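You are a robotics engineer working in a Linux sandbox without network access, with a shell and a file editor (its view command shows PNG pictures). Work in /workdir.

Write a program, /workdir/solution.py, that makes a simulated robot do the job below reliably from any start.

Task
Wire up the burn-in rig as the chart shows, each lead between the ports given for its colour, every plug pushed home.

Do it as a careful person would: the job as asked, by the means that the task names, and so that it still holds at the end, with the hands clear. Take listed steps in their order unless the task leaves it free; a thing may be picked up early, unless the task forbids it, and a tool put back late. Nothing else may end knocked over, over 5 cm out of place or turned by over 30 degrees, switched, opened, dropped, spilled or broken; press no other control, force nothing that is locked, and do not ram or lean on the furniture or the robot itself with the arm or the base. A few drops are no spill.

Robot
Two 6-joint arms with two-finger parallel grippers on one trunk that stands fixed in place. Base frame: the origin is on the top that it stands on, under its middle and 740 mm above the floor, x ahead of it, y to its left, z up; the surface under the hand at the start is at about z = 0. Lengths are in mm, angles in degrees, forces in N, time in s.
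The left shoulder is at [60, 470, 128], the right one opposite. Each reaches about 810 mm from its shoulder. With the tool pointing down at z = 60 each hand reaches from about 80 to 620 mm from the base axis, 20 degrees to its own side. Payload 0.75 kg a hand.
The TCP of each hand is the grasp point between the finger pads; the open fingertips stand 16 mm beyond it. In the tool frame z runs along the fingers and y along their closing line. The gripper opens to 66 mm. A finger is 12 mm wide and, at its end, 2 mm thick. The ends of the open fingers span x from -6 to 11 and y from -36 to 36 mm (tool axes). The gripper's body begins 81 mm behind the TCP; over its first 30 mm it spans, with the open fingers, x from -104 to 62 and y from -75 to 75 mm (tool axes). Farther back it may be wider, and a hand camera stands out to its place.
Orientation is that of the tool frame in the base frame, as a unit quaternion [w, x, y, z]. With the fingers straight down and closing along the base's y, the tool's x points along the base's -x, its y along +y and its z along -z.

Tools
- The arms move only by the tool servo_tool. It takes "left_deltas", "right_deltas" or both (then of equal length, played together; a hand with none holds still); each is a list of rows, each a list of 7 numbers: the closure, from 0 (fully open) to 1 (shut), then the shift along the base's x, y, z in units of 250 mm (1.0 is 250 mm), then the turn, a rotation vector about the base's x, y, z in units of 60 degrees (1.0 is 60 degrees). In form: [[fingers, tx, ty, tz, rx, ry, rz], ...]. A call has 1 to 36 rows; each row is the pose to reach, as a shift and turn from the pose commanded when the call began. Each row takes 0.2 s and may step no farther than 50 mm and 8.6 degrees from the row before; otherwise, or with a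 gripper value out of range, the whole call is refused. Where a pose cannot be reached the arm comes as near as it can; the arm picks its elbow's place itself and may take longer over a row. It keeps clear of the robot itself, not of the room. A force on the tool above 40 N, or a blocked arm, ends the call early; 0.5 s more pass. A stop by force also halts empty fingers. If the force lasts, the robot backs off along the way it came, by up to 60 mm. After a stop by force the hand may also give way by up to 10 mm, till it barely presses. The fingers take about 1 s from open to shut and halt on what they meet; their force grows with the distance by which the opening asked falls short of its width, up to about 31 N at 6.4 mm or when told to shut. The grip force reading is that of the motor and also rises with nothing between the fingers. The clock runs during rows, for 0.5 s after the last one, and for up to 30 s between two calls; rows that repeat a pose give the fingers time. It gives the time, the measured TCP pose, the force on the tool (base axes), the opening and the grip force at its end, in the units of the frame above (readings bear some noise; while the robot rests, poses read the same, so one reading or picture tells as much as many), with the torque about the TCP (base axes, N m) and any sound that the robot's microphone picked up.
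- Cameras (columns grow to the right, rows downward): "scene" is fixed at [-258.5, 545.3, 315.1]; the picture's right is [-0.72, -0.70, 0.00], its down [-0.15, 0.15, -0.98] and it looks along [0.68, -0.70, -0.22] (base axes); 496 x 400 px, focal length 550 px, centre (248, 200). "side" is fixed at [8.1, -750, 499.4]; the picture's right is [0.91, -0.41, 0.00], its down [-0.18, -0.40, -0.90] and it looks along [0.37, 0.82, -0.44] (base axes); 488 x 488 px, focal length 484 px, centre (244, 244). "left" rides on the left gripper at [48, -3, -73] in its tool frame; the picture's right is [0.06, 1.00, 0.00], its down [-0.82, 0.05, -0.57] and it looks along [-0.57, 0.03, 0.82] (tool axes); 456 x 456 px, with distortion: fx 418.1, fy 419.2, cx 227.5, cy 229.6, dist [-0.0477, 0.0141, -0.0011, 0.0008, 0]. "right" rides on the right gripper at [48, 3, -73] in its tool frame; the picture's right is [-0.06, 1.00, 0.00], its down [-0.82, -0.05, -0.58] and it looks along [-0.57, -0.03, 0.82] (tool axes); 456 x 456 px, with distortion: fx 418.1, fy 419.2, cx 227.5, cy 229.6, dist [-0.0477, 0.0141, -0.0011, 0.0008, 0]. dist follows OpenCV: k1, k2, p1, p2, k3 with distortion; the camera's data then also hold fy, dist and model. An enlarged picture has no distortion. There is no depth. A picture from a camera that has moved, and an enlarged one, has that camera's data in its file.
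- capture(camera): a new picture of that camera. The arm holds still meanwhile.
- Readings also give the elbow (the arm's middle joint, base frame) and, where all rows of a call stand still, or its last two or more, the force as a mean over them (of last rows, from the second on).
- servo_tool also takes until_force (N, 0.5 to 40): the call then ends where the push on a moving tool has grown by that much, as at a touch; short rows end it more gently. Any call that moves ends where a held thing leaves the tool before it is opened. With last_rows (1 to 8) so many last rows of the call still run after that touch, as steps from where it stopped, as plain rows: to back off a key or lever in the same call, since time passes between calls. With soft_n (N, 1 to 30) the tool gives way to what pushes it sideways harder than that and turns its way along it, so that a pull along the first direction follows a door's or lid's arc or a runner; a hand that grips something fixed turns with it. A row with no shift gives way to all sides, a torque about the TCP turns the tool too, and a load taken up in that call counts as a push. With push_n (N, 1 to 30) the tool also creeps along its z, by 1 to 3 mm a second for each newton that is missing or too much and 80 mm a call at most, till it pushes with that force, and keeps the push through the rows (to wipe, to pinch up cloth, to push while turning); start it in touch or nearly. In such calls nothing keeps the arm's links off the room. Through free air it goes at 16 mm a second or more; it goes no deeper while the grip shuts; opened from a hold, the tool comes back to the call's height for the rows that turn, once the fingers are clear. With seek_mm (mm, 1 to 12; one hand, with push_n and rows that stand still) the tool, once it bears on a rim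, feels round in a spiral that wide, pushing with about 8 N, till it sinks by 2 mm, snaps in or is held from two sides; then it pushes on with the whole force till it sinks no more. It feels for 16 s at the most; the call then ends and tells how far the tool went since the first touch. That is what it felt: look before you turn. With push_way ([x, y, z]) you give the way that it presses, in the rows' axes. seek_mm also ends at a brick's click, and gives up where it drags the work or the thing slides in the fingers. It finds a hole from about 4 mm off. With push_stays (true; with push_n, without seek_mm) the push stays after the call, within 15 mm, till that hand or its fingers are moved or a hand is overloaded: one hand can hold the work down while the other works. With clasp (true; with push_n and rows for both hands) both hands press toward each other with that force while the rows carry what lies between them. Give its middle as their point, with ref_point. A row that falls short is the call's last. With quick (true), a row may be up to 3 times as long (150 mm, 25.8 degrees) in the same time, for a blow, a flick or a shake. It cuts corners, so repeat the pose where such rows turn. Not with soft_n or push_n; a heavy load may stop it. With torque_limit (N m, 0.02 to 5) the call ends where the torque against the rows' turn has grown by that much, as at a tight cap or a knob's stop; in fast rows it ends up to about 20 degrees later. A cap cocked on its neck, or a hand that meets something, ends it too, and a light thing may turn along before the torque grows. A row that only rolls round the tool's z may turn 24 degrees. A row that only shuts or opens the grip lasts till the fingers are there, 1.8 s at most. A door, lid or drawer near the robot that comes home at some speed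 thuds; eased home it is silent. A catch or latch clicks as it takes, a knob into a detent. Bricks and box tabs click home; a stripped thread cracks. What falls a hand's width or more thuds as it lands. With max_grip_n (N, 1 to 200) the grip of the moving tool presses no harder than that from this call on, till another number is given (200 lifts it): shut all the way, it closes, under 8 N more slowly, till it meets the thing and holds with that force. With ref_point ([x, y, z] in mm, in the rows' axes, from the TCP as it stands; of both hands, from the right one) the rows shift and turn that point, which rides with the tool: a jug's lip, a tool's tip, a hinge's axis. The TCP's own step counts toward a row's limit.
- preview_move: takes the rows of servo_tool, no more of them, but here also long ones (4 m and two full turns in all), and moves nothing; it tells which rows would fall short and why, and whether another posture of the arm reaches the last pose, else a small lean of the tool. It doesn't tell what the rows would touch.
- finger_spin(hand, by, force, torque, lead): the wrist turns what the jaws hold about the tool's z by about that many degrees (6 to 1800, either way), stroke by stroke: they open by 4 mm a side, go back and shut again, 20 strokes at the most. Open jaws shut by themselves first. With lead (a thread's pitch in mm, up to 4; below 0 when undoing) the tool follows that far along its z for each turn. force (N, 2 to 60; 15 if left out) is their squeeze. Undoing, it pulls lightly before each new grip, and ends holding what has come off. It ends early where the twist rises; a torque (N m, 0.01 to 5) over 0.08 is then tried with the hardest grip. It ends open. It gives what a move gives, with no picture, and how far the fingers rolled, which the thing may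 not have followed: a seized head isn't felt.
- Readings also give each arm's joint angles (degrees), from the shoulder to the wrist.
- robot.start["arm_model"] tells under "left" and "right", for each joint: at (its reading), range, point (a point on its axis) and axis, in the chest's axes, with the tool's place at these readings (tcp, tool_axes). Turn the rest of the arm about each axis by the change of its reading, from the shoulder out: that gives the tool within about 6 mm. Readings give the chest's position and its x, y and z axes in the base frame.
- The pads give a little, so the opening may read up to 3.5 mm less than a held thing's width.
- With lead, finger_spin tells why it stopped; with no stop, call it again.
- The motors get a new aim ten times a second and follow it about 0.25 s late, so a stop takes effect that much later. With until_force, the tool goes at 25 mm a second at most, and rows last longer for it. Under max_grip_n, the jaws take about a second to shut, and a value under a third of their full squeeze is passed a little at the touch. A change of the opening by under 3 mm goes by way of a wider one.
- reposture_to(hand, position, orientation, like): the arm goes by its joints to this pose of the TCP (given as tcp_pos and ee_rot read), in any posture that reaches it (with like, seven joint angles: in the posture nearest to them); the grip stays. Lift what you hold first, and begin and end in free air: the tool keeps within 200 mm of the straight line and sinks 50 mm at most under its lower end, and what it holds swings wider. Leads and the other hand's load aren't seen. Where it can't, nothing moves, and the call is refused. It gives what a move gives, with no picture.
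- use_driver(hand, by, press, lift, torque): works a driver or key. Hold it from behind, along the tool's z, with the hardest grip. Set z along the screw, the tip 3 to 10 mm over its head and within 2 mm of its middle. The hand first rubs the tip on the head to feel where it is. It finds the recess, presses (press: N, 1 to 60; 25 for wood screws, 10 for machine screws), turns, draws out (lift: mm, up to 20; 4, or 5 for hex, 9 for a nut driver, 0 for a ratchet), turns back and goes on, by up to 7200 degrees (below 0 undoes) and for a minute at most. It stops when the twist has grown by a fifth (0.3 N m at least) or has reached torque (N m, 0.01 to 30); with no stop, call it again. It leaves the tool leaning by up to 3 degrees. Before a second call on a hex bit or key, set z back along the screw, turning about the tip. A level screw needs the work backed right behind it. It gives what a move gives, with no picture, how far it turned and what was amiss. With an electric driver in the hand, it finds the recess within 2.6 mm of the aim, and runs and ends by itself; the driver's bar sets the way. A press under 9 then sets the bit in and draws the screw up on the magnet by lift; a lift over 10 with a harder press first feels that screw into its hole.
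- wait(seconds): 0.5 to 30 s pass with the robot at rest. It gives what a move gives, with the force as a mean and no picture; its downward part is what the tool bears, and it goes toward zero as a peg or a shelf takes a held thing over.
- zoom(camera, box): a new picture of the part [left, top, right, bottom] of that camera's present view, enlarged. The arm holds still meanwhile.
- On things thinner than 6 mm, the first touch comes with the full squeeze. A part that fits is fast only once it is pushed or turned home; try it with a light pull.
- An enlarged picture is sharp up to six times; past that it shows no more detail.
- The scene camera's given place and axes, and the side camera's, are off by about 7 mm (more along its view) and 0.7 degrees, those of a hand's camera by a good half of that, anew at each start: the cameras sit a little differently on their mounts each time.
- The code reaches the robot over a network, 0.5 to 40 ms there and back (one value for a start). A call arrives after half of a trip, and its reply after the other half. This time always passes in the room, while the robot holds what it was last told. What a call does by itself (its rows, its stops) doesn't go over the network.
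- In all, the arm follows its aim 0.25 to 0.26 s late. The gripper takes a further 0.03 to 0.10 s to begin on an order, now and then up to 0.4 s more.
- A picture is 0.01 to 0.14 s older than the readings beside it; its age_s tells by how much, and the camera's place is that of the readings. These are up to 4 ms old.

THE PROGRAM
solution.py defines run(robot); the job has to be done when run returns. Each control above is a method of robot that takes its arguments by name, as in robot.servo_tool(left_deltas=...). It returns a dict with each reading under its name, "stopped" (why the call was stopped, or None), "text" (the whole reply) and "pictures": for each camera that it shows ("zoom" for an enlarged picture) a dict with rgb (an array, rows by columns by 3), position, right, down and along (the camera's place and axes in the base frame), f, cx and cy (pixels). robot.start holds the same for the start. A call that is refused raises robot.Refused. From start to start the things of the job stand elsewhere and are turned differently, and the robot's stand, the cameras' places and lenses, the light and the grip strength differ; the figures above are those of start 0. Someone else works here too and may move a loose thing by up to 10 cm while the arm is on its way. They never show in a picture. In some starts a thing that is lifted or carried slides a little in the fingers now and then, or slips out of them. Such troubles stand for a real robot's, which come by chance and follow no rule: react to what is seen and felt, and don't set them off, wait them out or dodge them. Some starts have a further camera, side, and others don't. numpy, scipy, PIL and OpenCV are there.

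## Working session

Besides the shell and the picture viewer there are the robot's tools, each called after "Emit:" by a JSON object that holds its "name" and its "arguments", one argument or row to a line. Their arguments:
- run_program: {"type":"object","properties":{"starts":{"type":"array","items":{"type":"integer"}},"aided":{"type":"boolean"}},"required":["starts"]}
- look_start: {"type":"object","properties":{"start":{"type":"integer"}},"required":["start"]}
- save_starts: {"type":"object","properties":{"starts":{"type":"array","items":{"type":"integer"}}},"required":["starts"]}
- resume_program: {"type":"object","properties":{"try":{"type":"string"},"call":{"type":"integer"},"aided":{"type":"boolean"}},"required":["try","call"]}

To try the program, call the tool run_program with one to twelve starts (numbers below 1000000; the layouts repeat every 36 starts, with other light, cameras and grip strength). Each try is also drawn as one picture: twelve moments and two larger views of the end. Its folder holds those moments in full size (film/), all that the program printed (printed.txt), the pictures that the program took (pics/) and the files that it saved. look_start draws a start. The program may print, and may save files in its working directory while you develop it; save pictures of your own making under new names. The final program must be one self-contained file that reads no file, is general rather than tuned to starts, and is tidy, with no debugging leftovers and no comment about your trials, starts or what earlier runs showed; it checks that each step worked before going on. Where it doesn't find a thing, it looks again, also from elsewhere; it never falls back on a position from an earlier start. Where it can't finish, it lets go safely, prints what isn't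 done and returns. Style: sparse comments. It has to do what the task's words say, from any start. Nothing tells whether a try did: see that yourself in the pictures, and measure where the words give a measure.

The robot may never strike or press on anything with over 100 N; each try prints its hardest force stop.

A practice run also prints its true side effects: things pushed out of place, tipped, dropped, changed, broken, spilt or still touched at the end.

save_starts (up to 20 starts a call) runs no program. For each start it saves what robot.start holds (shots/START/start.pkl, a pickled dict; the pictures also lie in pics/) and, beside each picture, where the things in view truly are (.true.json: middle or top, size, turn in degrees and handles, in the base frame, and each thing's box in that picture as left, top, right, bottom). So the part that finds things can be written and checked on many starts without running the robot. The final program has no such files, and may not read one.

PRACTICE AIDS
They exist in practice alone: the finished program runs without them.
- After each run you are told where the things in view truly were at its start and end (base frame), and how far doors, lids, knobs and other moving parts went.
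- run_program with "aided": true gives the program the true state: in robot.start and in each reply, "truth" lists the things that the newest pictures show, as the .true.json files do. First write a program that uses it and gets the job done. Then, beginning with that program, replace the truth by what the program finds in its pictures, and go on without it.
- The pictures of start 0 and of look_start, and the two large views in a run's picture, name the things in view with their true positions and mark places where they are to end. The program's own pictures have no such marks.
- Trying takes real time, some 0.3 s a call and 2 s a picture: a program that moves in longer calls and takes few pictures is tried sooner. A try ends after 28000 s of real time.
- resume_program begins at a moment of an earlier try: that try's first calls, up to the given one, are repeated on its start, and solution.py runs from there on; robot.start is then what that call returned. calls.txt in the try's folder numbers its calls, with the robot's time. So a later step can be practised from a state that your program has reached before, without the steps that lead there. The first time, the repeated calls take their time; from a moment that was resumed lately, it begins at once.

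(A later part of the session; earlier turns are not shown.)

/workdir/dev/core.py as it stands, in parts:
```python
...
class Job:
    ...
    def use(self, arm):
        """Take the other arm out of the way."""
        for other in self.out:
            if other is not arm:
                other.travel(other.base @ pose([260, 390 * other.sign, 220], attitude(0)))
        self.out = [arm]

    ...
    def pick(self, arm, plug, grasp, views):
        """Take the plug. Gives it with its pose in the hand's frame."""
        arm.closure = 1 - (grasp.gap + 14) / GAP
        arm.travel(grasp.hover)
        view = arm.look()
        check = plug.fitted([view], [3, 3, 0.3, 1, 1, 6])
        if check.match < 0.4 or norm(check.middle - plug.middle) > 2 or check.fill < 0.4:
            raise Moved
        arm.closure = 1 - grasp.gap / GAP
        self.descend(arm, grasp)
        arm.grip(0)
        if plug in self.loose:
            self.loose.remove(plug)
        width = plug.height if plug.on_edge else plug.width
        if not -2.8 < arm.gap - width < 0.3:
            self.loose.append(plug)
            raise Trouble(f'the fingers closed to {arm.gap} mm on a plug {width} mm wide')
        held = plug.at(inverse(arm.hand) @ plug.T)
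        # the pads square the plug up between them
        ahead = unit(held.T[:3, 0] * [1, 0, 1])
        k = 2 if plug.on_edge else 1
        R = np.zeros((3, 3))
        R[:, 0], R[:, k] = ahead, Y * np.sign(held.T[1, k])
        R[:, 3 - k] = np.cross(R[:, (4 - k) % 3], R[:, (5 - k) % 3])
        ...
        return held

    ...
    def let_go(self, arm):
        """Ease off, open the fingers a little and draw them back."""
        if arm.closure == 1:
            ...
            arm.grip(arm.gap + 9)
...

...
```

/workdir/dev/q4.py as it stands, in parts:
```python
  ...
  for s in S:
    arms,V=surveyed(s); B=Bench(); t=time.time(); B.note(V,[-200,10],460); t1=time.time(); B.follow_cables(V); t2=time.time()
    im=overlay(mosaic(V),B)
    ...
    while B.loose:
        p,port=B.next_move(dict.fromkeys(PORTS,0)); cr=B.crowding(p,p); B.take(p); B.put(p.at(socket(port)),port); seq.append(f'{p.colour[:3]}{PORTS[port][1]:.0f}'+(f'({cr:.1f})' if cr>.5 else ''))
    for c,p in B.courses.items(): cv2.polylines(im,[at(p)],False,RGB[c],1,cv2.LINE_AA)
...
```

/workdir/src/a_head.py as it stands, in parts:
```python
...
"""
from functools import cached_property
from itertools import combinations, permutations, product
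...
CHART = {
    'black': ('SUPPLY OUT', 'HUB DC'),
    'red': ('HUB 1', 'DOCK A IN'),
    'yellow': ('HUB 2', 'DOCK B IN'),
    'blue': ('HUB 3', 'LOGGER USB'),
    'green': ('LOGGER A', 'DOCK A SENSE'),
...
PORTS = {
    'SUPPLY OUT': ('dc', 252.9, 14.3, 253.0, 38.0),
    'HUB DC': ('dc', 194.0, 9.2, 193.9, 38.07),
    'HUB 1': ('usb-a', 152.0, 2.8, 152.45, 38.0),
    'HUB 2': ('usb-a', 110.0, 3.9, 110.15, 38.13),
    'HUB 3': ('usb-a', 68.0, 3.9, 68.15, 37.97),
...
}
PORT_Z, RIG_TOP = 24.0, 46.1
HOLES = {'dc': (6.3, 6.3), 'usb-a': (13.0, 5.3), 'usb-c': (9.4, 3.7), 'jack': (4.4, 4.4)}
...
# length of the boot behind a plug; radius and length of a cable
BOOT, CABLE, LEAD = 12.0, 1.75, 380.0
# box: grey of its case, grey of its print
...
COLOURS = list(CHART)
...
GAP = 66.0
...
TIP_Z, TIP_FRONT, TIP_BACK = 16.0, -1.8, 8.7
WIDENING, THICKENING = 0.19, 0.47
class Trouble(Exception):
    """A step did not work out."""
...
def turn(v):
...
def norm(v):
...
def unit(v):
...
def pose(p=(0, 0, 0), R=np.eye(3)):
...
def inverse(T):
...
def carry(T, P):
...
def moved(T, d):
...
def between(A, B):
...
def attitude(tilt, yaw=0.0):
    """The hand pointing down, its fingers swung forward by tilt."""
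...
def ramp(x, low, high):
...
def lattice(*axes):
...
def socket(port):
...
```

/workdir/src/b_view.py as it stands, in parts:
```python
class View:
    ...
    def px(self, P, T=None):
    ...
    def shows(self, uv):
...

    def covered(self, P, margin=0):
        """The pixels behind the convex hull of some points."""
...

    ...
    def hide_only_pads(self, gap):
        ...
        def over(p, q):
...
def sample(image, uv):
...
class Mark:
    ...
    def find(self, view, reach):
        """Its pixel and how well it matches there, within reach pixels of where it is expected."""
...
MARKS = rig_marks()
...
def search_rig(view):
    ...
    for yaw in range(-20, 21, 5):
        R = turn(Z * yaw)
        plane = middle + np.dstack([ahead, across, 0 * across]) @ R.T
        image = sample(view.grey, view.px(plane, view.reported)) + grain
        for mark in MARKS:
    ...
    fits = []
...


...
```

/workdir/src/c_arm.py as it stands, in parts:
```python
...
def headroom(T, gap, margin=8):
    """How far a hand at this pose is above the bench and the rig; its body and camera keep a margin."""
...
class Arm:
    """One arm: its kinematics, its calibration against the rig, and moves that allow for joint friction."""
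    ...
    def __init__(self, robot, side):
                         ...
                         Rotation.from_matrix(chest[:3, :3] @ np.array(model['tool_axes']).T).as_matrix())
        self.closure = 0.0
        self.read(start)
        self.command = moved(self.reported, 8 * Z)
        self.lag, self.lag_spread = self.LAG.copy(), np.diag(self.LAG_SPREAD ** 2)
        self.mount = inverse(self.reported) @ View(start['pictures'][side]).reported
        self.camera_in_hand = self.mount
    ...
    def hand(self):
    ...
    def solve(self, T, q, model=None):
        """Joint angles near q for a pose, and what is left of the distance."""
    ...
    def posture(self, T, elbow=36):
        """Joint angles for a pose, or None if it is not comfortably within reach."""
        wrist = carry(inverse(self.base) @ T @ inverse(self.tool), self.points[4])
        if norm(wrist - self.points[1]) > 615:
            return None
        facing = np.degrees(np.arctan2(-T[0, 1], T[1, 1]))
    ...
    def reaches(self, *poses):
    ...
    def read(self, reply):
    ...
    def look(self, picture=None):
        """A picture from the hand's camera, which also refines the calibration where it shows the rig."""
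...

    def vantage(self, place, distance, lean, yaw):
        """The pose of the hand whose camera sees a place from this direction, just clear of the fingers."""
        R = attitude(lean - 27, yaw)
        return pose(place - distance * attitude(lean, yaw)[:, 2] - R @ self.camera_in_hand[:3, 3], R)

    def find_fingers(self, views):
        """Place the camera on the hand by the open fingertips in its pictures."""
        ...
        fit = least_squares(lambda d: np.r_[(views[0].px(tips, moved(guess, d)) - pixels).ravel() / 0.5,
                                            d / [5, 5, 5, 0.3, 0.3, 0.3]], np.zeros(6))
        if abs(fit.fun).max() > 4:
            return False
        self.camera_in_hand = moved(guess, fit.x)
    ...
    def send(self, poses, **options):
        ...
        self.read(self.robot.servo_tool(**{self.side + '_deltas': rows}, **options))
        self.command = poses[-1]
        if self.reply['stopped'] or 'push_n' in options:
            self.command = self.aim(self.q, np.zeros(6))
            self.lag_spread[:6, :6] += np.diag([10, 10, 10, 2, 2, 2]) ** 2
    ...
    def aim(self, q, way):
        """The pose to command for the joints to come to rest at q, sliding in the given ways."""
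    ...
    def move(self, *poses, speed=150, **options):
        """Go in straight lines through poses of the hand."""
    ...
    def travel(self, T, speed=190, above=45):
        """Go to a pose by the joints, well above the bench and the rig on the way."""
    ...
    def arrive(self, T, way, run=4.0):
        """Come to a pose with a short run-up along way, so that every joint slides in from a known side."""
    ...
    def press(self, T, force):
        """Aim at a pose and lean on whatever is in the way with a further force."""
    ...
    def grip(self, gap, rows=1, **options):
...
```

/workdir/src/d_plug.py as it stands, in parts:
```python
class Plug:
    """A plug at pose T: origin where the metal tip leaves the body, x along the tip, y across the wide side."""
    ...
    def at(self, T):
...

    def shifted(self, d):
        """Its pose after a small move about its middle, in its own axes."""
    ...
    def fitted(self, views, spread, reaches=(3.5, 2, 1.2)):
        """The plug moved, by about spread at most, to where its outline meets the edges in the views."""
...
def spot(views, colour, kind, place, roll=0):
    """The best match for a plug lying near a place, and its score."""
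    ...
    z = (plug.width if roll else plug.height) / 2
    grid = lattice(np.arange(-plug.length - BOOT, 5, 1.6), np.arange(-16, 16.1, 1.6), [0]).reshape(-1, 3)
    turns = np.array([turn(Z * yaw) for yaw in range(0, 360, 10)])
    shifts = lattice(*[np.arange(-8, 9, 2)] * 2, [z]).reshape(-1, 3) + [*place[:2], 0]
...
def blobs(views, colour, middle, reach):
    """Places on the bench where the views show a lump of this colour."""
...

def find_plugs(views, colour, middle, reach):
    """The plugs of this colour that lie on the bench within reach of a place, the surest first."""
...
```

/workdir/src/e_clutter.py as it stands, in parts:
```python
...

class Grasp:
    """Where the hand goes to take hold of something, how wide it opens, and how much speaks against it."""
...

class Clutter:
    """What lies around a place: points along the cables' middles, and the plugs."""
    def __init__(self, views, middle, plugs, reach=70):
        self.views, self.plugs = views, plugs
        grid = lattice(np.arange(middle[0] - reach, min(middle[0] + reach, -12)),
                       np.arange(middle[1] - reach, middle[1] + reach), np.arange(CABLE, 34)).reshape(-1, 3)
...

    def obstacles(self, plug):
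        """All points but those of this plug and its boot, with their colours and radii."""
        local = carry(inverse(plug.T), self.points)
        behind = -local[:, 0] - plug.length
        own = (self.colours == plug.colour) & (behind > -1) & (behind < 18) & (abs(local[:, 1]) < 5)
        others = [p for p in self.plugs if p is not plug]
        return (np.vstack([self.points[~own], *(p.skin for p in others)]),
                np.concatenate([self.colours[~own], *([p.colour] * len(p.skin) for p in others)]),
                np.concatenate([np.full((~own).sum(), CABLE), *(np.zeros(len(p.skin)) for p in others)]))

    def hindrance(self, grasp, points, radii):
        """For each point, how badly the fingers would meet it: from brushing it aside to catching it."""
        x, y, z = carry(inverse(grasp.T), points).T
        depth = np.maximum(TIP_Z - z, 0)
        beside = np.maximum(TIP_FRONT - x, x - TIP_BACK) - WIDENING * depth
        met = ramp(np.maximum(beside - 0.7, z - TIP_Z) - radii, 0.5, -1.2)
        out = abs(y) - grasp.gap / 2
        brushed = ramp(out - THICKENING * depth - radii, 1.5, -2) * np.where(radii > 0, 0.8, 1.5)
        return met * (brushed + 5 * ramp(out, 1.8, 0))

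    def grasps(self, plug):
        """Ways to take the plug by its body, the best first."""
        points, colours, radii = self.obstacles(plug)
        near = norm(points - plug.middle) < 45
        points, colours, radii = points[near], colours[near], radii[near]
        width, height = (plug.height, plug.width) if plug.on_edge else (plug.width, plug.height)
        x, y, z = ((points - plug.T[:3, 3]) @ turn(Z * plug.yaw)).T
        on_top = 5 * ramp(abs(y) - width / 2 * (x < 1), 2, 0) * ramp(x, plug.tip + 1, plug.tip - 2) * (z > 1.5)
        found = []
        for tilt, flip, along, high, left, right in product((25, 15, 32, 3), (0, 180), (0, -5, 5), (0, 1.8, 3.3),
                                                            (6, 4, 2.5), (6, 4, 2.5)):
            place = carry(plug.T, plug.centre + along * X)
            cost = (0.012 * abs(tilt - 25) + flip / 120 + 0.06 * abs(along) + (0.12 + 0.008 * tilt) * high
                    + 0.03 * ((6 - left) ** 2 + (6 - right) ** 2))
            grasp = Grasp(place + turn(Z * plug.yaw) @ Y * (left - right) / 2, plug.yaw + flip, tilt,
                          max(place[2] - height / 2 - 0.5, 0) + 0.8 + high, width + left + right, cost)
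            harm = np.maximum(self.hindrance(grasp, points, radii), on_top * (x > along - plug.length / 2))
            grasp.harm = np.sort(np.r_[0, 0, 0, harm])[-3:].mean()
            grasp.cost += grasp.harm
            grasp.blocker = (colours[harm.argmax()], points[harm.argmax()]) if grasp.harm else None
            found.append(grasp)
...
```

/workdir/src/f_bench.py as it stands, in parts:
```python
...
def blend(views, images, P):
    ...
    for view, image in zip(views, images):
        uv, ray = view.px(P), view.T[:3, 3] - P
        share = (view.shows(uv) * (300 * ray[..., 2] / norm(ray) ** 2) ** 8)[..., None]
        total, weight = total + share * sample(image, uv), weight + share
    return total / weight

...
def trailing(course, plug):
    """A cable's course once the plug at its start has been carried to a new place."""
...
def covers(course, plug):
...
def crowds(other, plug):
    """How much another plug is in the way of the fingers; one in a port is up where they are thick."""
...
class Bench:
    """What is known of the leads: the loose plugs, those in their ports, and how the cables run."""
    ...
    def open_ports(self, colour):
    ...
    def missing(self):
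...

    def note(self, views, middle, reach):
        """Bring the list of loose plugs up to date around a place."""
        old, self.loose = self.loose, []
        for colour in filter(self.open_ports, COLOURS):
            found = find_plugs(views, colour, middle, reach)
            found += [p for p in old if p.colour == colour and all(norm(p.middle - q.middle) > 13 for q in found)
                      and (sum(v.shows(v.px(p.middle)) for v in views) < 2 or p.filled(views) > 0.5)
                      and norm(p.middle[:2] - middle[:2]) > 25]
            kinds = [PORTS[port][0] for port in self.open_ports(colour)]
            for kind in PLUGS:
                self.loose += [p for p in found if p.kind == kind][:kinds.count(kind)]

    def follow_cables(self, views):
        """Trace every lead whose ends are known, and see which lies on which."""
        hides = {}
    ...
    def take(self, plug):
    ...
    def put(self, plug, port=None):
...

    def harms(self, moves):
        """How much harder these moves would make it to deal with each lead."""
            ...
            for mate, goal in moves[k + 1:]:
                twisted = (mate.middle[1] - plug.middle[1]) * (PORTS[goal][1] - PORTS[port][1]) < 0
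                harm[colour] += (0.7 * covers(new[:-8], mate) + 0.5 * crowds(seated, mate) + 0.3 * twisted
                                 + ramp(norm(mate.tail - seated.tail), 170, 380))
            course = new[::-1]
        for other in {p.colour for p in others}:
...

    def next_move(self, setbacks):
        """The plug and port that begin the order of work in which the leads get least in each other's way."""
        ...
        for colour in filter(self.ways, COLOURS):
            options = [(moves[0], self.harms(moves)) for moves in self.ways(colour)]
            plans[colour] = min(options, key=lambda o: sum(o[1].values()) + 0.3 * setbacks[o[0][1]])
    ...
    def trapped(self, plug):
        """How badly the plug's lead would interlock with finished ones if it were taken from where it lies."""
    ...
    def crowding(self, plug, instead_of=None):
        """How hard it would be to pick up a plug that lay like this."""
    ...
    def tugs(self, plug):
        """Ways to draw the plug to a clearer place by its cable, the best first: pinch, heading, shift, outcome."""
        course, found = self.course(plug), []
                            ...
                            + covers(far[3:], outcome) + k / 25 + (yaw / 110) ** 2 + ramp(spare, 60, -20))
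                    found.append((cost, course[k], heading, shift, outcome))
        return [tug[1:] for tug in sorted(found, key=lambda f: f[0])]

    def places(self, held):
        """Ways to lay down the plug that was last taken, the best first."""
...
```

View /workdir/v/sv.png

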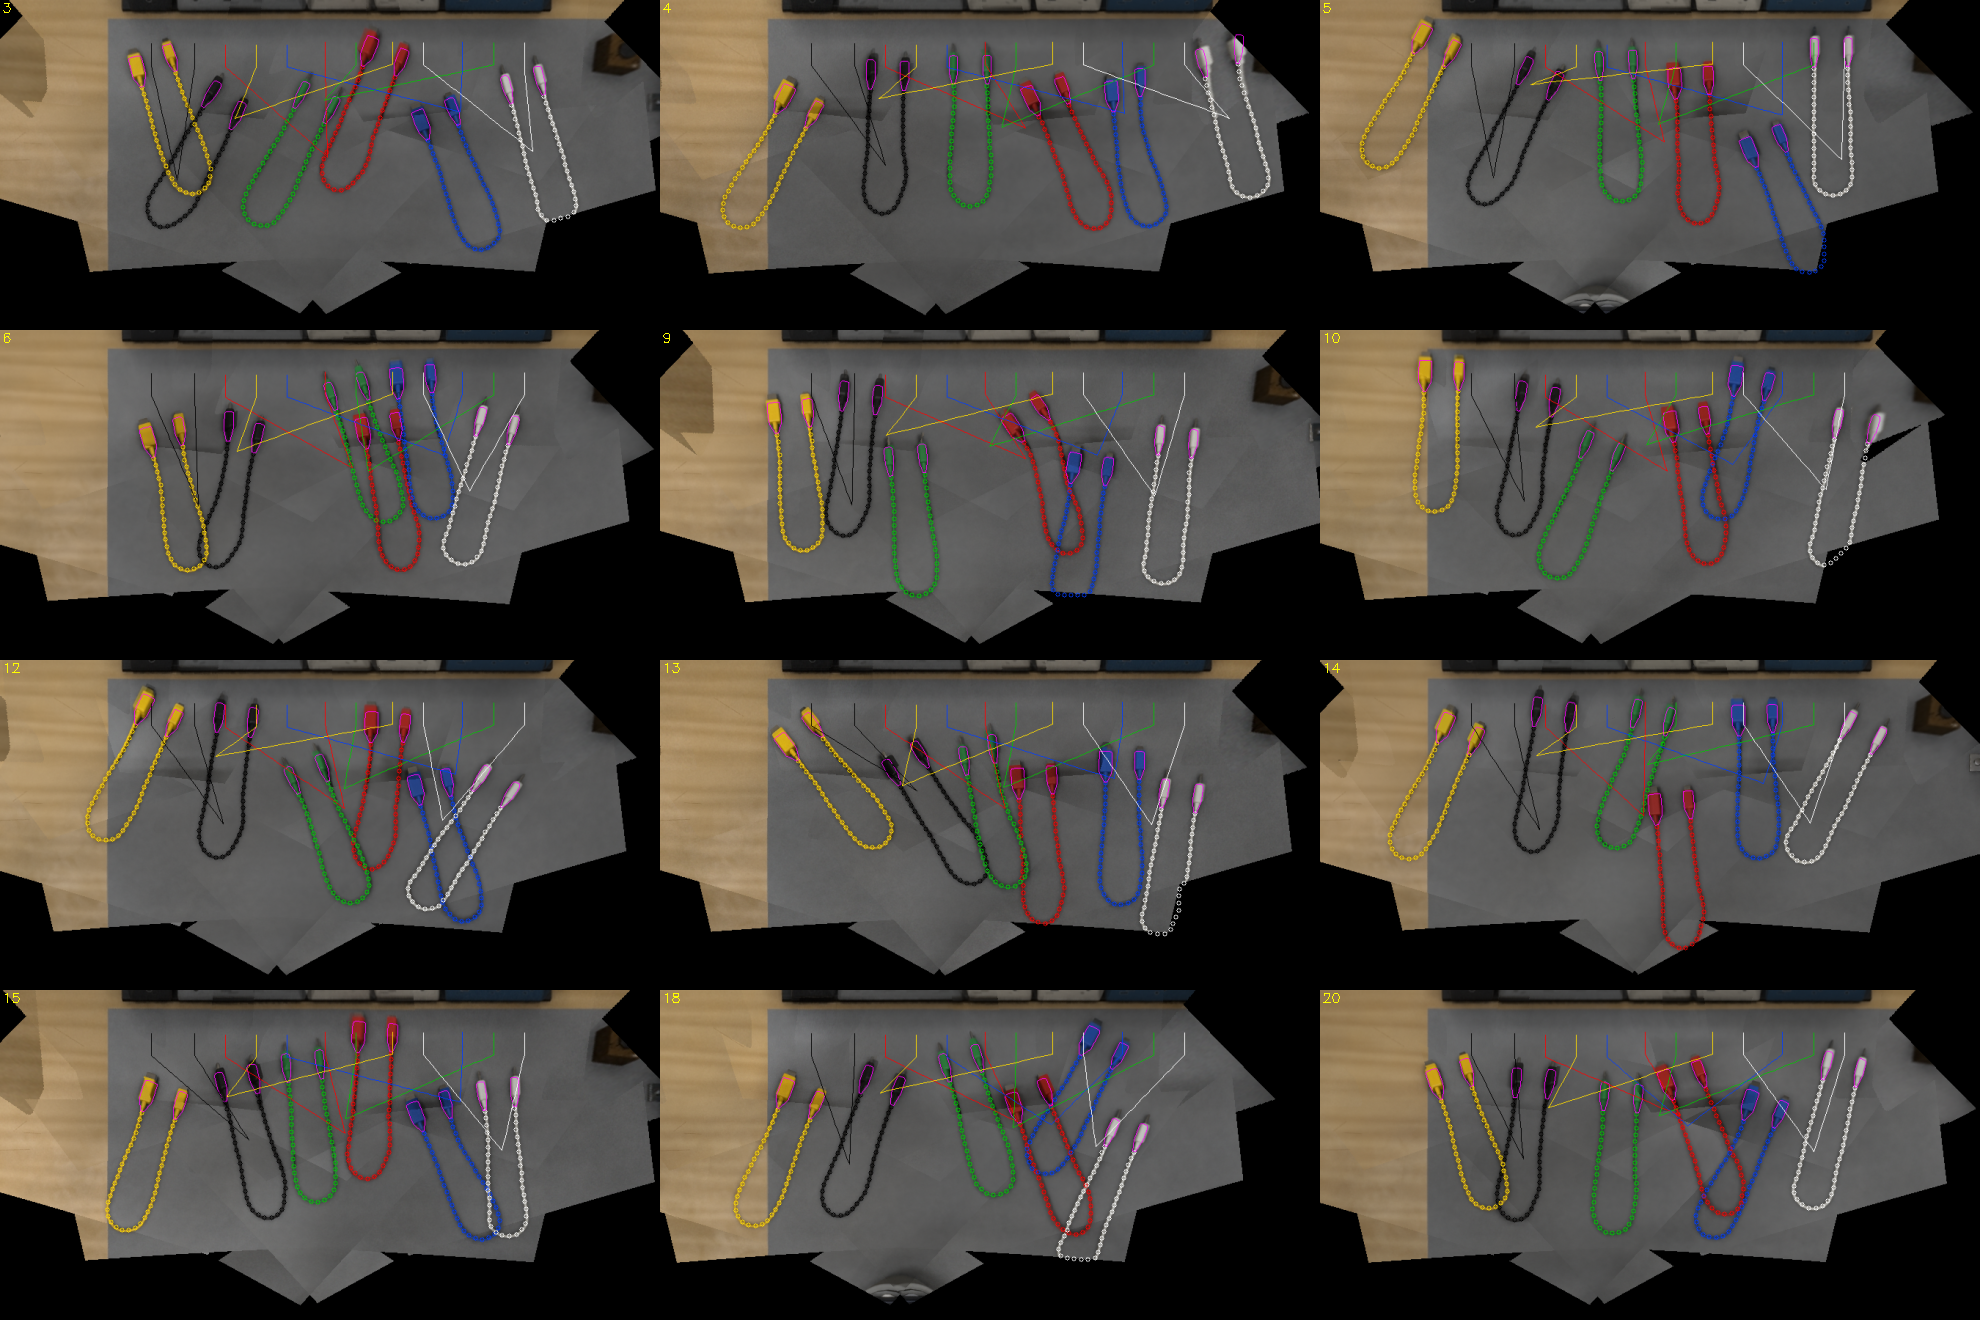

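```bash
cd /workdir; python3 - <<'E'
s=open('src/a_head.py').read()
s=s.replace('12.0, 1.75, 380.0','12.0, 1.75, 370.0')
open('src/a_head.py','w').write(s)

s=open('src/b_view.py').read()
s=s.replace('''    def covered(self, P, margin=0):''','''    def merit(self, P):
        """How well it shows some points on the bench: the nearer and the steeper, the better."""
        ray = self.T[:3, 3] - P
        return self.shows(self.px(P)) * 300 * ray[..., 2] / norm(ray) ** 2

    def covered(self, P, margin=0):''')
open('src/b_view.py','w').write(s)

s=open('src/c_arm.py').read()
s=s.replace('''        self.closure = 0.0
''','''        self.closure, self.snapped = 0.0, False
''')
s=s.replace('''        self.command = poses[-1]
''','''        self.command = poses[-1]
        self.snapped |= 'snap' in self.reply['text']
''')
s=s.replace('''    def vantage(self, place, distance, lean, yaw):
        """The pose of the hand whose camera sees a place from this direction, just clear of the fingers."""
        R = attitude(lean - 27, yaw)
        return pose(place - distance * attitude(lean, yaw)[:, 2] - R @ self.camera_in_hand[:3, 3], R)
''','''    def vantage(self, place, distance, lean, yaw):
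        """The pose of the hand whose camera sees a place from this direction, or None if it cannot go there."""
        R = attitude(lean - 27, yaw)
        T = pose(place - distance * attitude(lean, yaw)[:, 2] - R @ self.camera_in_hand[:3, 3], R)
        return T if headroom(T, GAP) > 30 and self.reaches(T) else None
''')
s=s.replace('''        if norm(wrist - self.points[1]) > 615:
''','''        if norm(wrist - self.points[1]) > 615 or norm(carry(inverse(self.base), T[:3, 3])) < 180:
''')
s=s.replace('''                                            d / [5, 5, 5, 0.3, 0.3, 0.3]], np.zeros(6))
        if abs(fit.fun).max() > 4:
''','''                                            d / [6, 6, 6, 0.3, 0.3, 0.3]], np.zeros(6))
        if abs(fit.fun).max() > 4:
''')
open('src/c_arm.py','w').write(s)

s=open('src/d_plug.py').read()
s=s.replace('''    def shifted(self, d):''','''    def lying(self, place, yaw):
        R = turn(Z * yaw)
        return self.at(pose([*place[:2], self.height / 2] - R @ self.centre, R))

    def shifted(self, d):''')
s=s.replace('np.arange(-plug.length - BOOT, 5, 1.6), np.arange(-16, 16.1, 1.6)','np.arange(-plug.length - BOOT, 5, 2), np.arange(-16, 16.1, 1.6)')
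s=s.replace('range(0, 360, 10)','range(0, 360, 12)')
s=s[:s.index('def find_plugs')]+'''def best_views(views, place):
    around = place + lattice((-15, 15), (-15, 15), [0])
    return sorted(views, key=lambda view: -view.merit(around).mean())[:3]


def find_plugs(views, colour, kinds, middle, reach, known):
    """The plugs of this colour within reach of a place, the surest first. Those known may still be there."""
    found = [p.fitted(best_views(views, p.middle), [4, 4, 1, 5, 3, 10]) for p in known]
    sure = [p for p in found if p.match * p.fill > 0.82]
    for place in blobs(views, colour, middle, reach) if len(sure) < len(kinds) else []:
        if len(sure) < len(kinds) and all(norm(place - p.middle) > 15 for p in sure):
            near = best_views(views, place)
            spots = [spot(near, colour, kind, place, roll) for kind in set(kinds) for roll in (0, 90)[:1 + ('usb' in kind)]]
            fits = [plug.fitted(near, [5, 5, 1, 5, 3, 10]) for plug, score in spots if score > 0.3]
            found += fits
            sure += [p for p in fits if p.match * p.fill > 0.82][:1]
    plugs = []
    for plug in sorted(found, key=lambda p: 0.08 * p.on_edge - p.match * p.fill):
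        if plug.match > 0.45 and plug.fill > 0.6 and all(norm(plug.middle - p.middle) > 13 for p in plugs):
            plugs.append(plug)
    return plugs


'''
open('src/d_plug.py','w').write(s)

s=open('src/e_clutter.py').read()
s=s[:s.index('class Grasp')]+'''def above(T):
    """Where a hand comes down from to this pose."""
    return moved(T, -24 * T[:3, 2] + 12 * Z)


class Grasp:
    """Where the hand goes to take hold of something, how wide it opens, and how much speaks against it.

    The fingers come down run mm ahead of the place and slide to it; they draw what they hold back before they lift it.
    """

    def __init__(self, place, yaw, tilt, low=1.0, gap=25.0, run=0):
        R = attitude(tilt, yaw)
        pad = np.array([*place[:2], low + (TIP_BACK - TIP_FRONT) / 2 * abs(R[2, 0])])
        self.T = pose(pad - R @ [(TIP_FRONT + TIP_BACK) / 2, 0, TIP_Z], R)
        self.yaw, self.tilt, self.low, self.gap, self.run = yaw, tilt, low, gap, run
        self.back = self.harm = self.cost = 0

    def hindrance(self, points, radii, weights):
        """For each point, how badly the fingers would meet it: from brushing it aside to catching it."""
        x, y, z = ((points - self.T[:3, 3]) @ self.T[:3, :3]).T
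        depth = np.maximum(TIP_Z - z, 0)
        beside = np.maximum(TIP_FRONT - x, x - TIP_BACK) - WIDENING * depth
        met = ramp(np.maximum(beside - 0.7, z - TIP_Z) - radii, 0.5, -1.2)
        out = abs(y) - self.gap / 2
        return met * (weights * ramp(out - THICKENING * depth - radii, 1.5, -2) + 5 * ramp(out, 1.8, 0))


'''+s[s.index('class Clutter'):s.index('    def obstacles')]+'''    def obstacles(self, plug):
        """The points near a plug that are not its own, their radii, and how bad it is to brush them."""
        local = carry(inverse(plug.T), self.points)
        behind = -local[:, 0] - plug.length
        own = (self.colours == plug.colour) & (behind > -1) & (abs(local[:, 1]) < 5 + 0.25 * behind)
        parts = [(self.points[~own], CABLE, 0.8)]
        parts += [(p.skin, *((1, 12) if p.middle[2] > 19 else (0, 1.5))) for p in self.plugs if p is not plug]
        table = np.vstack([np.c_[points, np.tile(rest, (len(points), 1))] for points, *rest in parts])
        table = table[abs((table[:, :3] - plug.middle) @ turn(Z * plug.yaw)[:, 1]) < 36]
        return table[:, :3], table[:, 3], table[:, 4]

    def grasps(self, plug):
        """Ways to take the plug by its body, the best first. Sliding fingers push aside a cable that lies over it."""
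        points, radii, weights = self.obstacles(plug)
        width, height = (plug.height, plug.width) if plug.on_edge else (plug.width, plug.height)
        ahead, across, _ = axes = turn(Z * plug.yaw).T
        x, y, z = axes @ (points - plug.T[:3, 3]).T
        on_top = (abs(y) < width / 2 + 1) & (x < plug.tip + 1) & (z > 1.5)
        solid = radii < CABLE
        firm = solid | (points[:, 2] < plug.middle[2] - 0.5)
        tilts = (3, 10) if plug.on_edge else (25, 15, 32, 3)
        spots = [*product((0, -5, 5), (0, 1.8, 3.3), [0]), *product([0], [0], (-45, -35, -26, -18, 18, 26, 35))]
        found = []
        for tilt, flip, (along, high, run), left, right in product(tilts, (0, 180), spots, (6, 4, 2.5), (6, 4, 2.5)):
            place = carry(plug.T, plug.centre + along * X)
            grasp = Grasp(place + across * (left - right) / 2, plug.yaw + flip, tilt,
                          max(place[2] - height / 2 - 0.5, 0) + 0.8 + high, width + left + right, run)
            stages = [(run, 1), *((run * share, firm) for share in (0, 0.33, 0.67) if run)]
            if run < 0 or (on_top & (x > along - plug.length / 2)).any() or plug.T[0, 3] > -plug.tip:
                grasp.back = plug.length / 2 - along + plug.tip + 4
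                stages += [(-grasp.back * share, solid) for share in (0.5, 1)]
            harm = np.max([count * grasp.hindrance(points - at * ahead, radii, weights) for at, count in stages], 0)
            grasp.harm = np.sort(np.r_[0, 0, 0, harm])[-3:].mean()
            grasp.cost = (grasp.harm + 0.012 * abs(tilt - tilts[0]) + flip / 120 + 0.06 * abs(along)
                          + (0.12 + 0.008 * tilt) * high + 0.03 * ((6 - left) ** 2 + (6 - right) ** 2)
                          + 0.6 * (run != 0) + abs(run) / 80 + grasp.back / 80)
            found.append(grasp)
        return sorted(found, key=lambda g: g.cost)


'''
s=s.replace('''        self.views, self.plugs = views, plugs
''','''        self.plugs = plugs
''')
open('src/e_clutter.py','w').write(s)

s=open('src/f_bench.py').read()
s=s.replace('''        uv, ray = view.px(P), view.T[:3, 3] - P
        share = (view.shows(uv) * (300 * ray[..., 2] / norm(ray) ** 2) ** 8)[..., None]
        total, weight = total + share * sample(image, uv), weight + share
''','''        share = view.merit(P)[..., None] ** 8
        total, weight = total + share * sample(image, view.px(P)), weight + share
''')
s=s[:s.index('    def note(')]+'''    def note(self, views, middle, reach):
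        """Bring the list of loose plugs up to date around a place."""
        old, self.loose = self.loose, []
        for colour in filter(self.open_ports, COLOURS):
            kinds = [PORTS[port][0] for port in self.open_ports(colour)]
            known = [p for p in old if p.colour == colour]
            shown = [p for p in known if norm(p.middle[:2] - middle[:2]) < reach
                     and sum(v.shows(v.px(p.skin)).mean() for v in views) > 0.9]
            found = find_plugs(views, colour, kinds, middle, reach, shown)
            found += [p for p in known if p not in shown and all(norm(p.middle - q.middle) > 13 for q in found)]
            for kind in sorted(set(kinds)):
                self.loose += [p for p in found if p.kind == kind][:kinds.count(kind)]

'''+s[s.index('    def follow_cables'):]
s=s.replace('''    def harms(self, moves):''','''    def harms(self, moves, direct):''')
s=s.replace('''                twisted = (mate.middle[1] - plug.middle[1]) * (PORTS[goal][1] - PORTS[port][1]) < 0
                harm[colour] += (0.7 * covers(new[:-8], mate) + 0.5 * crowds(seated, mate) + 0.3 * twisted
                                 + ramp(norm(mate.tail - seated.tail), 170, 380))
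''','''                sides = np.sign([mate.tail[1] - plug.tail[1], mate.tail[1] - PORTS[port][1], PORTS[goal][1] - PORTS[port][1]])
                twists = np.count_nonzero(np.diff(sides))
                harm[colour] += (0.7 * covers(new[:-8], mate) + 0.5 * crowds(seated, mate) + 0.4 * twists ** 2
                                 + ramp(norm(mate.tail - seated.tail), 220, 400) * direct(plug, port))
''')
s=s.replace('def next_move(self, setbacks):','def next_move(self, direct, setbacks):').replace('self.harms(moves))','self.harms(moves, direct))')
s=s.replace('''                R = turn(Z * yaw)
                outcome = plug.at(pose(np.r_[near[-1], plug.height / 2] + (plug.length + BOOT) * R[:, 0], R))
''','''                outcome = plug.lying(near[-1] + (plug.length / 2 + BOOT) * unit(near[-1] - near[-2]), yaw)
''')
s=s[:s.index('    def places(')]+'''    def places(self, held, port):
        """Ways to lay down the plug that was last taken, on the way to its port, the best first."""
        course, goal = self.courses[held.colour], PORTS[port][1]
        mates = [PORTS[p][1] for p in self.open_ports(held.colour) if p != port]
        ys = np.arange(min(course[0, 1], goal) - 60, max(course[0, 1], goal) + 60, 9)
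        for yaws in ((0, -30, 30), (-65, 65), (-100, 100)):
            found = []
            for x, y, yaw in product(range(-262, -39, 17), ys[abs(ys) < 300], yaws):
                plug = held.lying([x, y], yaw)
                new, span = trailing(course, plug), norm(plug.tail[:2] - course[-1])
                if mates or span < LEAD - 80:
                    bend = norm(unit(new[3] - new[8]) - plug.T[:2, 0])
                    slack = ramp(LEAD - norm(np.diff(new, axis=0)).sum(), 20, 120)
                    short = sum(ramp((y - mate) * np.sign(goal - mate), 30, 10) for mate in mates)
                    found.append((self.crowding(plug) + 2 * covers(new[8:], plug) + 0.3 * bend + 0.5 * slack + 0.5 * short
                                  + abs(yaw) / 200 + norm(new[0] - course[0]) / 600 + ramp(span, 220, 400)
                                  + ramp(x, -75, 25), plug))
            yield from (plug for _, plug in sorted(found, key=lambda f: f[0]))


'''
open('src/f_bench.py','w').write(s)
E
cat > src/g_job.py <<'E'
def squared(plug, gap):
    """A plug in the hand's frame once the pads have closed on it, or None if they have closed on something else."""
    fits = [k for k, size in ((1, plug.width), (2, plug.height)) if -2 < gap - size < (-0.2 if 'usb' in plug.kind else 0.3)]
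    if not fits:
        return None
    k = max(fits, key=lambda k: abs(plug.T[1, k]))
    ahead = unit(plug.T[:3, 0] * [1, 0, 1])
    side = Y * np.sign(-ahead[0])
    R = np.transpose([ahead, side, np.cross(ahead, side)]) @ turn(X * 90 * (k == 2 and 'usb' in plug.kind))
    return plug.at(pose(plug.middle * [1, 0, 1] - R @ plug.centre, R))


def takes(arm, grasp):
    return headroom(grasp.T, grasp.gap, 3) > -1 and arm.reaches(grasp.T, above(grasp.T))


def serves(arm, held, port):
    """Whether the arm can plug in what it holds like this."""
    T = socket(port) @ inverse(held.T)
    return (held.T[1, 1] > 0.7 and headroom(T, 25, 3) > 0
            and arm.reaches(moved(T, 6 * X), moved(T, [-45, 0, CARRY_Z - PORT_Z])))


def as_held(plug, grasp):
    return squared(plug.at(inverse(grasp.T) @ plug.T), (plug.height if plug.on_edge else plug.width) - 1)


class Job:
    BLOCKED = 2.2
    # what each hand's camera looks at to cover the bench: x, y, distance, lean, yaw
    STATIONS = {'left': [(-90, 120, 300, 35, -25), (-210, 100, 360, 15, -35), (-190, 290, 360, 12, -10),
                         (-80, 290, 300, 30, 15)],
                'right': [(-90, -20, 300, 35, 25), (-220, -60, 360, 12, 20), (-220, -250, 360, 15, -40),
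                          (-90, -290, 300, 28, -15), (-90, -150, 300, 30, 0)]}

    def __init__(self, robot):
        self.robot, self.bench = robot, Bench()
        self.arms = [Arm(robot, 'left'), Arm(robot, 'right')]
        self.out = list(self.arms)
        self.setbacks, self.doubts = dict.fromkeys(PORTS, 0), dict.fromkeys(PORTS, 0)
        self.surveyed, self.doubted = False, None

    def use(self, arm):
        """Take the other arm out of the way."""
        others, self.out = [a for a in self.out if a is not arm], list(self.arms)
        for other in others:
            other.travel(other.base @ pose([260, 390 * other.sign, 220], attitude(0)))
        self.out = [arm]

    def nearest(self, place):
        return sorted(self.arms, key=lambda arm: -arm.sign * carry(inverse(arm.base), place)[1])

    def view_from(self, arm, T, seated=False):
        arm.travel(T)
        view = arm.look()
        for plug in [] if seated else self.bench.seated.values():
            view.hidden = view.hidden | view.covered(plug.skin, 2)
        return view

    def sweep(self, arm, stations, seated=False):
        """A picture for each station, from as near its direction as the arm can come."""
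        self.use(arm)
        arm.closure, views = 0, []
        changes = sorted(product(range(0, 31, 6), range(-75, 76, 15)), key=lambda c: 2.5 * c[0] + abs(c[1]))
        for x, y, distance, lean, yaw in stations:
            poses = (arm.vantage(np.array([x, y, 5]), distance, lean + a, yaw + b) for a, b in changes)
            T = next((T for T in poses if T is not None), None)
            if T is not None:
                views.append(self.view_from(arm, T, seated))
        return views

    def begin(self):
        """Calibrate both arms against the rig, and their cameras against their fingers."""
        first = {arm: [arm.look(self.robot.start['pictures'][arm.side])] for arm in self.arms}
        for arm, views in first.items():
            for x, y, tilt in ((300, 150, 10), (260, 120, 20), (300, 220, 5), (340, 130, -5), (240, 180, 15)):
                if not arm.fixes:
                    arm.move(pose([x, y * arm.sign, 200], attitude(tilt)), hold=1)
                    views.append(arm.look())
            if not arm.fixes:
                raise Trouble('the rig was not found')
        for arm, views in first.items():
            y = carry(arm.base, [400, 0, 0])[1] + arm.sign * np.array([130, 0, 150, 240, 190])
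            for extra in (0, 12, -12):
                views += self.sweep(arm, zip((-60, -90, -150, -80, -40), y, (200, 300, 340, 280, 170),
                                             (52, 38, 25, 30, 25), arm.sign * np.array([-10, -35, 0, 25, -50]) + extra))
                if arm.find_fingers(views):
                    break

    def survey(self, shift=(0, 0, 0, 0, 0)):
        views = []
        for arm in sorted(self.arms, key=lambda a: a not in self.out):
            views += self.sweep(arm, np.add(self.STATIONS[arm.side], np.multiply(shift, [1, arm.sign, 1, 1, arm.sign])))
        self.bench.note(views, [-200, 10], 460)
        self.bench.follow_cables(views)
        self.surveyed = True
        return views

    def close_ups(self, arm, place, facing):
        """Three pictures of a place from directions far enough apart to show how high things lie."""
        self.use(arm)
        options = [(attitude(lean, yaw)[:, 2], yaw, arm.vantage(place, 175, lean, yaw))
                   for lean in (8, 22, 35, 47, 58) for yaw in range(-120, 121, 20)]
        options = [o for o in options if o[2] is not None]
        if len(options) < 3:
            raise Trouble('it cannot be seen from close by')
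        rays, yaws = np.array([o[0] for o in options]), np.array([o[1] for o in options])
        triples = np.array(list(combinations(range(len(options)), 3)))
        a, b, c = rays[triples.T]
        spread = norm(np.cross(b - a, c - a)) / norm(np.array([b - a, c - b, a - c])).max(0)
        merit = 4 * np.minimum(spread, 0.5) + rays[triples, 2].mean(1) * -1.5 - np.ptp(yaws[triples], axis=1) / 400
        merit += (rays[triples] @ attitude(25, facing)[:, 2]).max(1)
        chosen = sorted(triples[merit.argmax()], key=lambda k: yaws[k])
        if abs(yaws[chosen[0]] - facing) < abs(yaws[chosen[2]] - facing):
            chosen.reverse()
        arm.closure = 0
        views = [self.view_from(arm, options[k][2]) for k in chosen]
        self.bench.note(views, place, 100)
        return views

    def inspect(self, arm, plug):
        """The plug as it lies now, and what is around it."""
        place = plug.middle - 6 * plug.T[:3, 0]
        views = self.close_ups(arm, place, plug.yaw)
        alike = [p for p in self.bench.loose if (p.colour, p.kind) == (plug.colour, plug.kind)]
        now = min(alike, key=lambda p: norm(p.middle - plug.middle), default=None)
        if now is None or norm(now.middle - plug.middle) > 25:
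            raise Moved
        return now, Clutter(views, now.middle - 6 * now.T[:3, 0], self.bench.plugs())

    def direct_arm(self, plug, port):
        """An arm that can both take the plug and plug it in, if there is one."""
        for tilt, arm in product((25, 32, 15, 3), self.nearest((plug.middle + socket(port)[:3, 3]) / 2)):
            grasp = Grasp(plug.middle, plug.yaw, tilt)
            if takes(arm, grasp) and serves(arm, as_held(plug, grasp), port):
                return arm
        return None

    def step(self):
        """Bring one plug nearer to its port."""
        begun = any(len(self.bench.open_ports(p.colour)) == 1 for p in self.bench.loose)
        if not self.surveyed and (not begun or self.bench.missing()):
            self.survey()
            return
        plug, port = self.bench.next_move(lambda *move: self.direct_arm(*move) is not None, self.setbacks)
        arm = self.direct_arm(plug, port) or self.nearest(plug.middle)[0]
        self.setbacks[port] += 0.5
        plug, clutter = self.inspect(arm, plug)
        if (self.direct_arm(plug, port) or arm) is arm:
            self.handle(arm, plug, port, clutter)

    def handle(self, arm, plug, port, clutter):
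        """Plug it in if that can be done from here; else move it to where it can, by its body or by its cable."""
        tried, options = set(), []
        for grasp in clutter.grasps(plug):
            entry = moved(grasp.T, grasp.run * turn(Z * plug.yaw)[:, 0])
            if (grasp.yaw, grasp.tilt) not in tried and min(headroom(T, grasp.gap, 3) for T in (entry, grasp.T)) > -1:
                tried.add((grasp.yaw, grasp.tilt))
                if takes(arm, grasp):
                    direct = serves(arm, as_held(plug, grasp), port)
                    options.append((grasp.cost + 1.5 * (not direct), direct, grasp))
        _, direct, grasp = min(options, key=lambda o: o[0], default=(0, False, None))
        blocked = grasp is None or max(grasp.harm, self.bench.trapped(plug)) + self.doubts[port] > self.BLOCKED
        if (blocked or not direct) and not self.surveyed:
            self.survey()
        elif blocked:
            self.doubts[port] = min(self.doubts[port] - 1.2, 0)
            self.tug(arm, plug)
        else:
            held = self.pick(arm, plug, port, grasp)
            if not (serves(arm, held, port) and self.plug_in(arm, held, port)):
                self.lay_down(arm, held, port)

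    def descend(self, arm, T):
        way = T[:3, 2]
        near = moved(T, -14 * way)
        self.surveyed = False
        arm.move(near, speed=45)
        for _ in range(3):
            if abs(between(arm.hand, near)[:3] @ T[:3, 1]) < 0.9:
                break
            arm.arrive(near, way)
        arm.move(T, speed=18)
        if abs(between(arm.hand, T)[2]) > 1.2:
            arm.arrive(T, way, 3)

    def pick(self, arm, plug, port, grasp):
        """Take the plug. Gives it with its pose in the hand's frame."""
        ahead = turn(Z * plug.yaw)[:, 0]
        arm.closure = 1 - (grasp.gap + 14) / GAP
        view = self.view_from(arm, above(grasp.T))
        if self.doubted is None or norm(self.doubted.middle - plug.middle) > 2:
            now = plug.fitted([view], [3, 3, 0.3, 1, 1, 6])
            if now.match < 0.35 or now.fill < 0.4 or norm(now.middle - plug.middle) > 2.5:
                self.doubted = plug
                raise Moved
        arm.closure = 1 - grasp.gap / GAP
        self.doubts[port] = self.BLOCKED + 0.1
        entry = moved(grasp.T, grasp.run * ahead)
        if grasp.run:
            arm.move(above(entry), speed=80)
        self.descend(arm, entry)
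        if grasp.run:
            arm.move(grasp.T, speed=20)
        arm.grip(0)
        if arm.gap > plug.height and not squared(plug.at(inverse(arm.hand) @ plug.T), arm.gap):
            # a cable is caught too: take hold above it
            arm.grip(grasp.gap)
            arm.arrive(moved(grasp.T, 3.5 * Z), Z, 2)
            arm.grip(0)
        held = squared(plug.at(inverse(arm.hand) @ plug.T), arm.gap)
        if not held:
            raise Trouble(f'the fingers closed to {arm.gap} mm on the {plug.colour} plug')
        self.bench.take(plug)
        self.doubts[port] = 0
        clear = moved(arm.hand, -grasp.back * ahead + 1.5 * Z if grasp.back else -6 * ahead + 8 * Z)
        arm.move(clear, moved(clear, 28 * Z), speed=50)
        return held

    def in_hand(self, arm, held):
        """Look where the plug now sits in the fingers, and correct held by that. Gives the picture, or None if unsure."""
        if arm.gap < 6:
            raise Trouble(f'the {held.colour} plug slipped out of the fingers')
        view = arm.look()
        view.hide_only_pads(arm.gap)
        fits = []
        for pitch, x, z in product((0, -14, 14), (0, 5, -5), (0, -4)):
            guess = held.at(view.hand @ held.shifted(np.array([x, 0, z, 0, pitch, 0])))
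            fits.append(guess.fitted([view], [2, 0.5, 2, 1, 8, 1], (3, 1.5, 0.8)))
            if fits[0].match > 0.75:
                break
        plug = max(fits, key=lambda p: p.match + 0.1 * (p is fits[0]))
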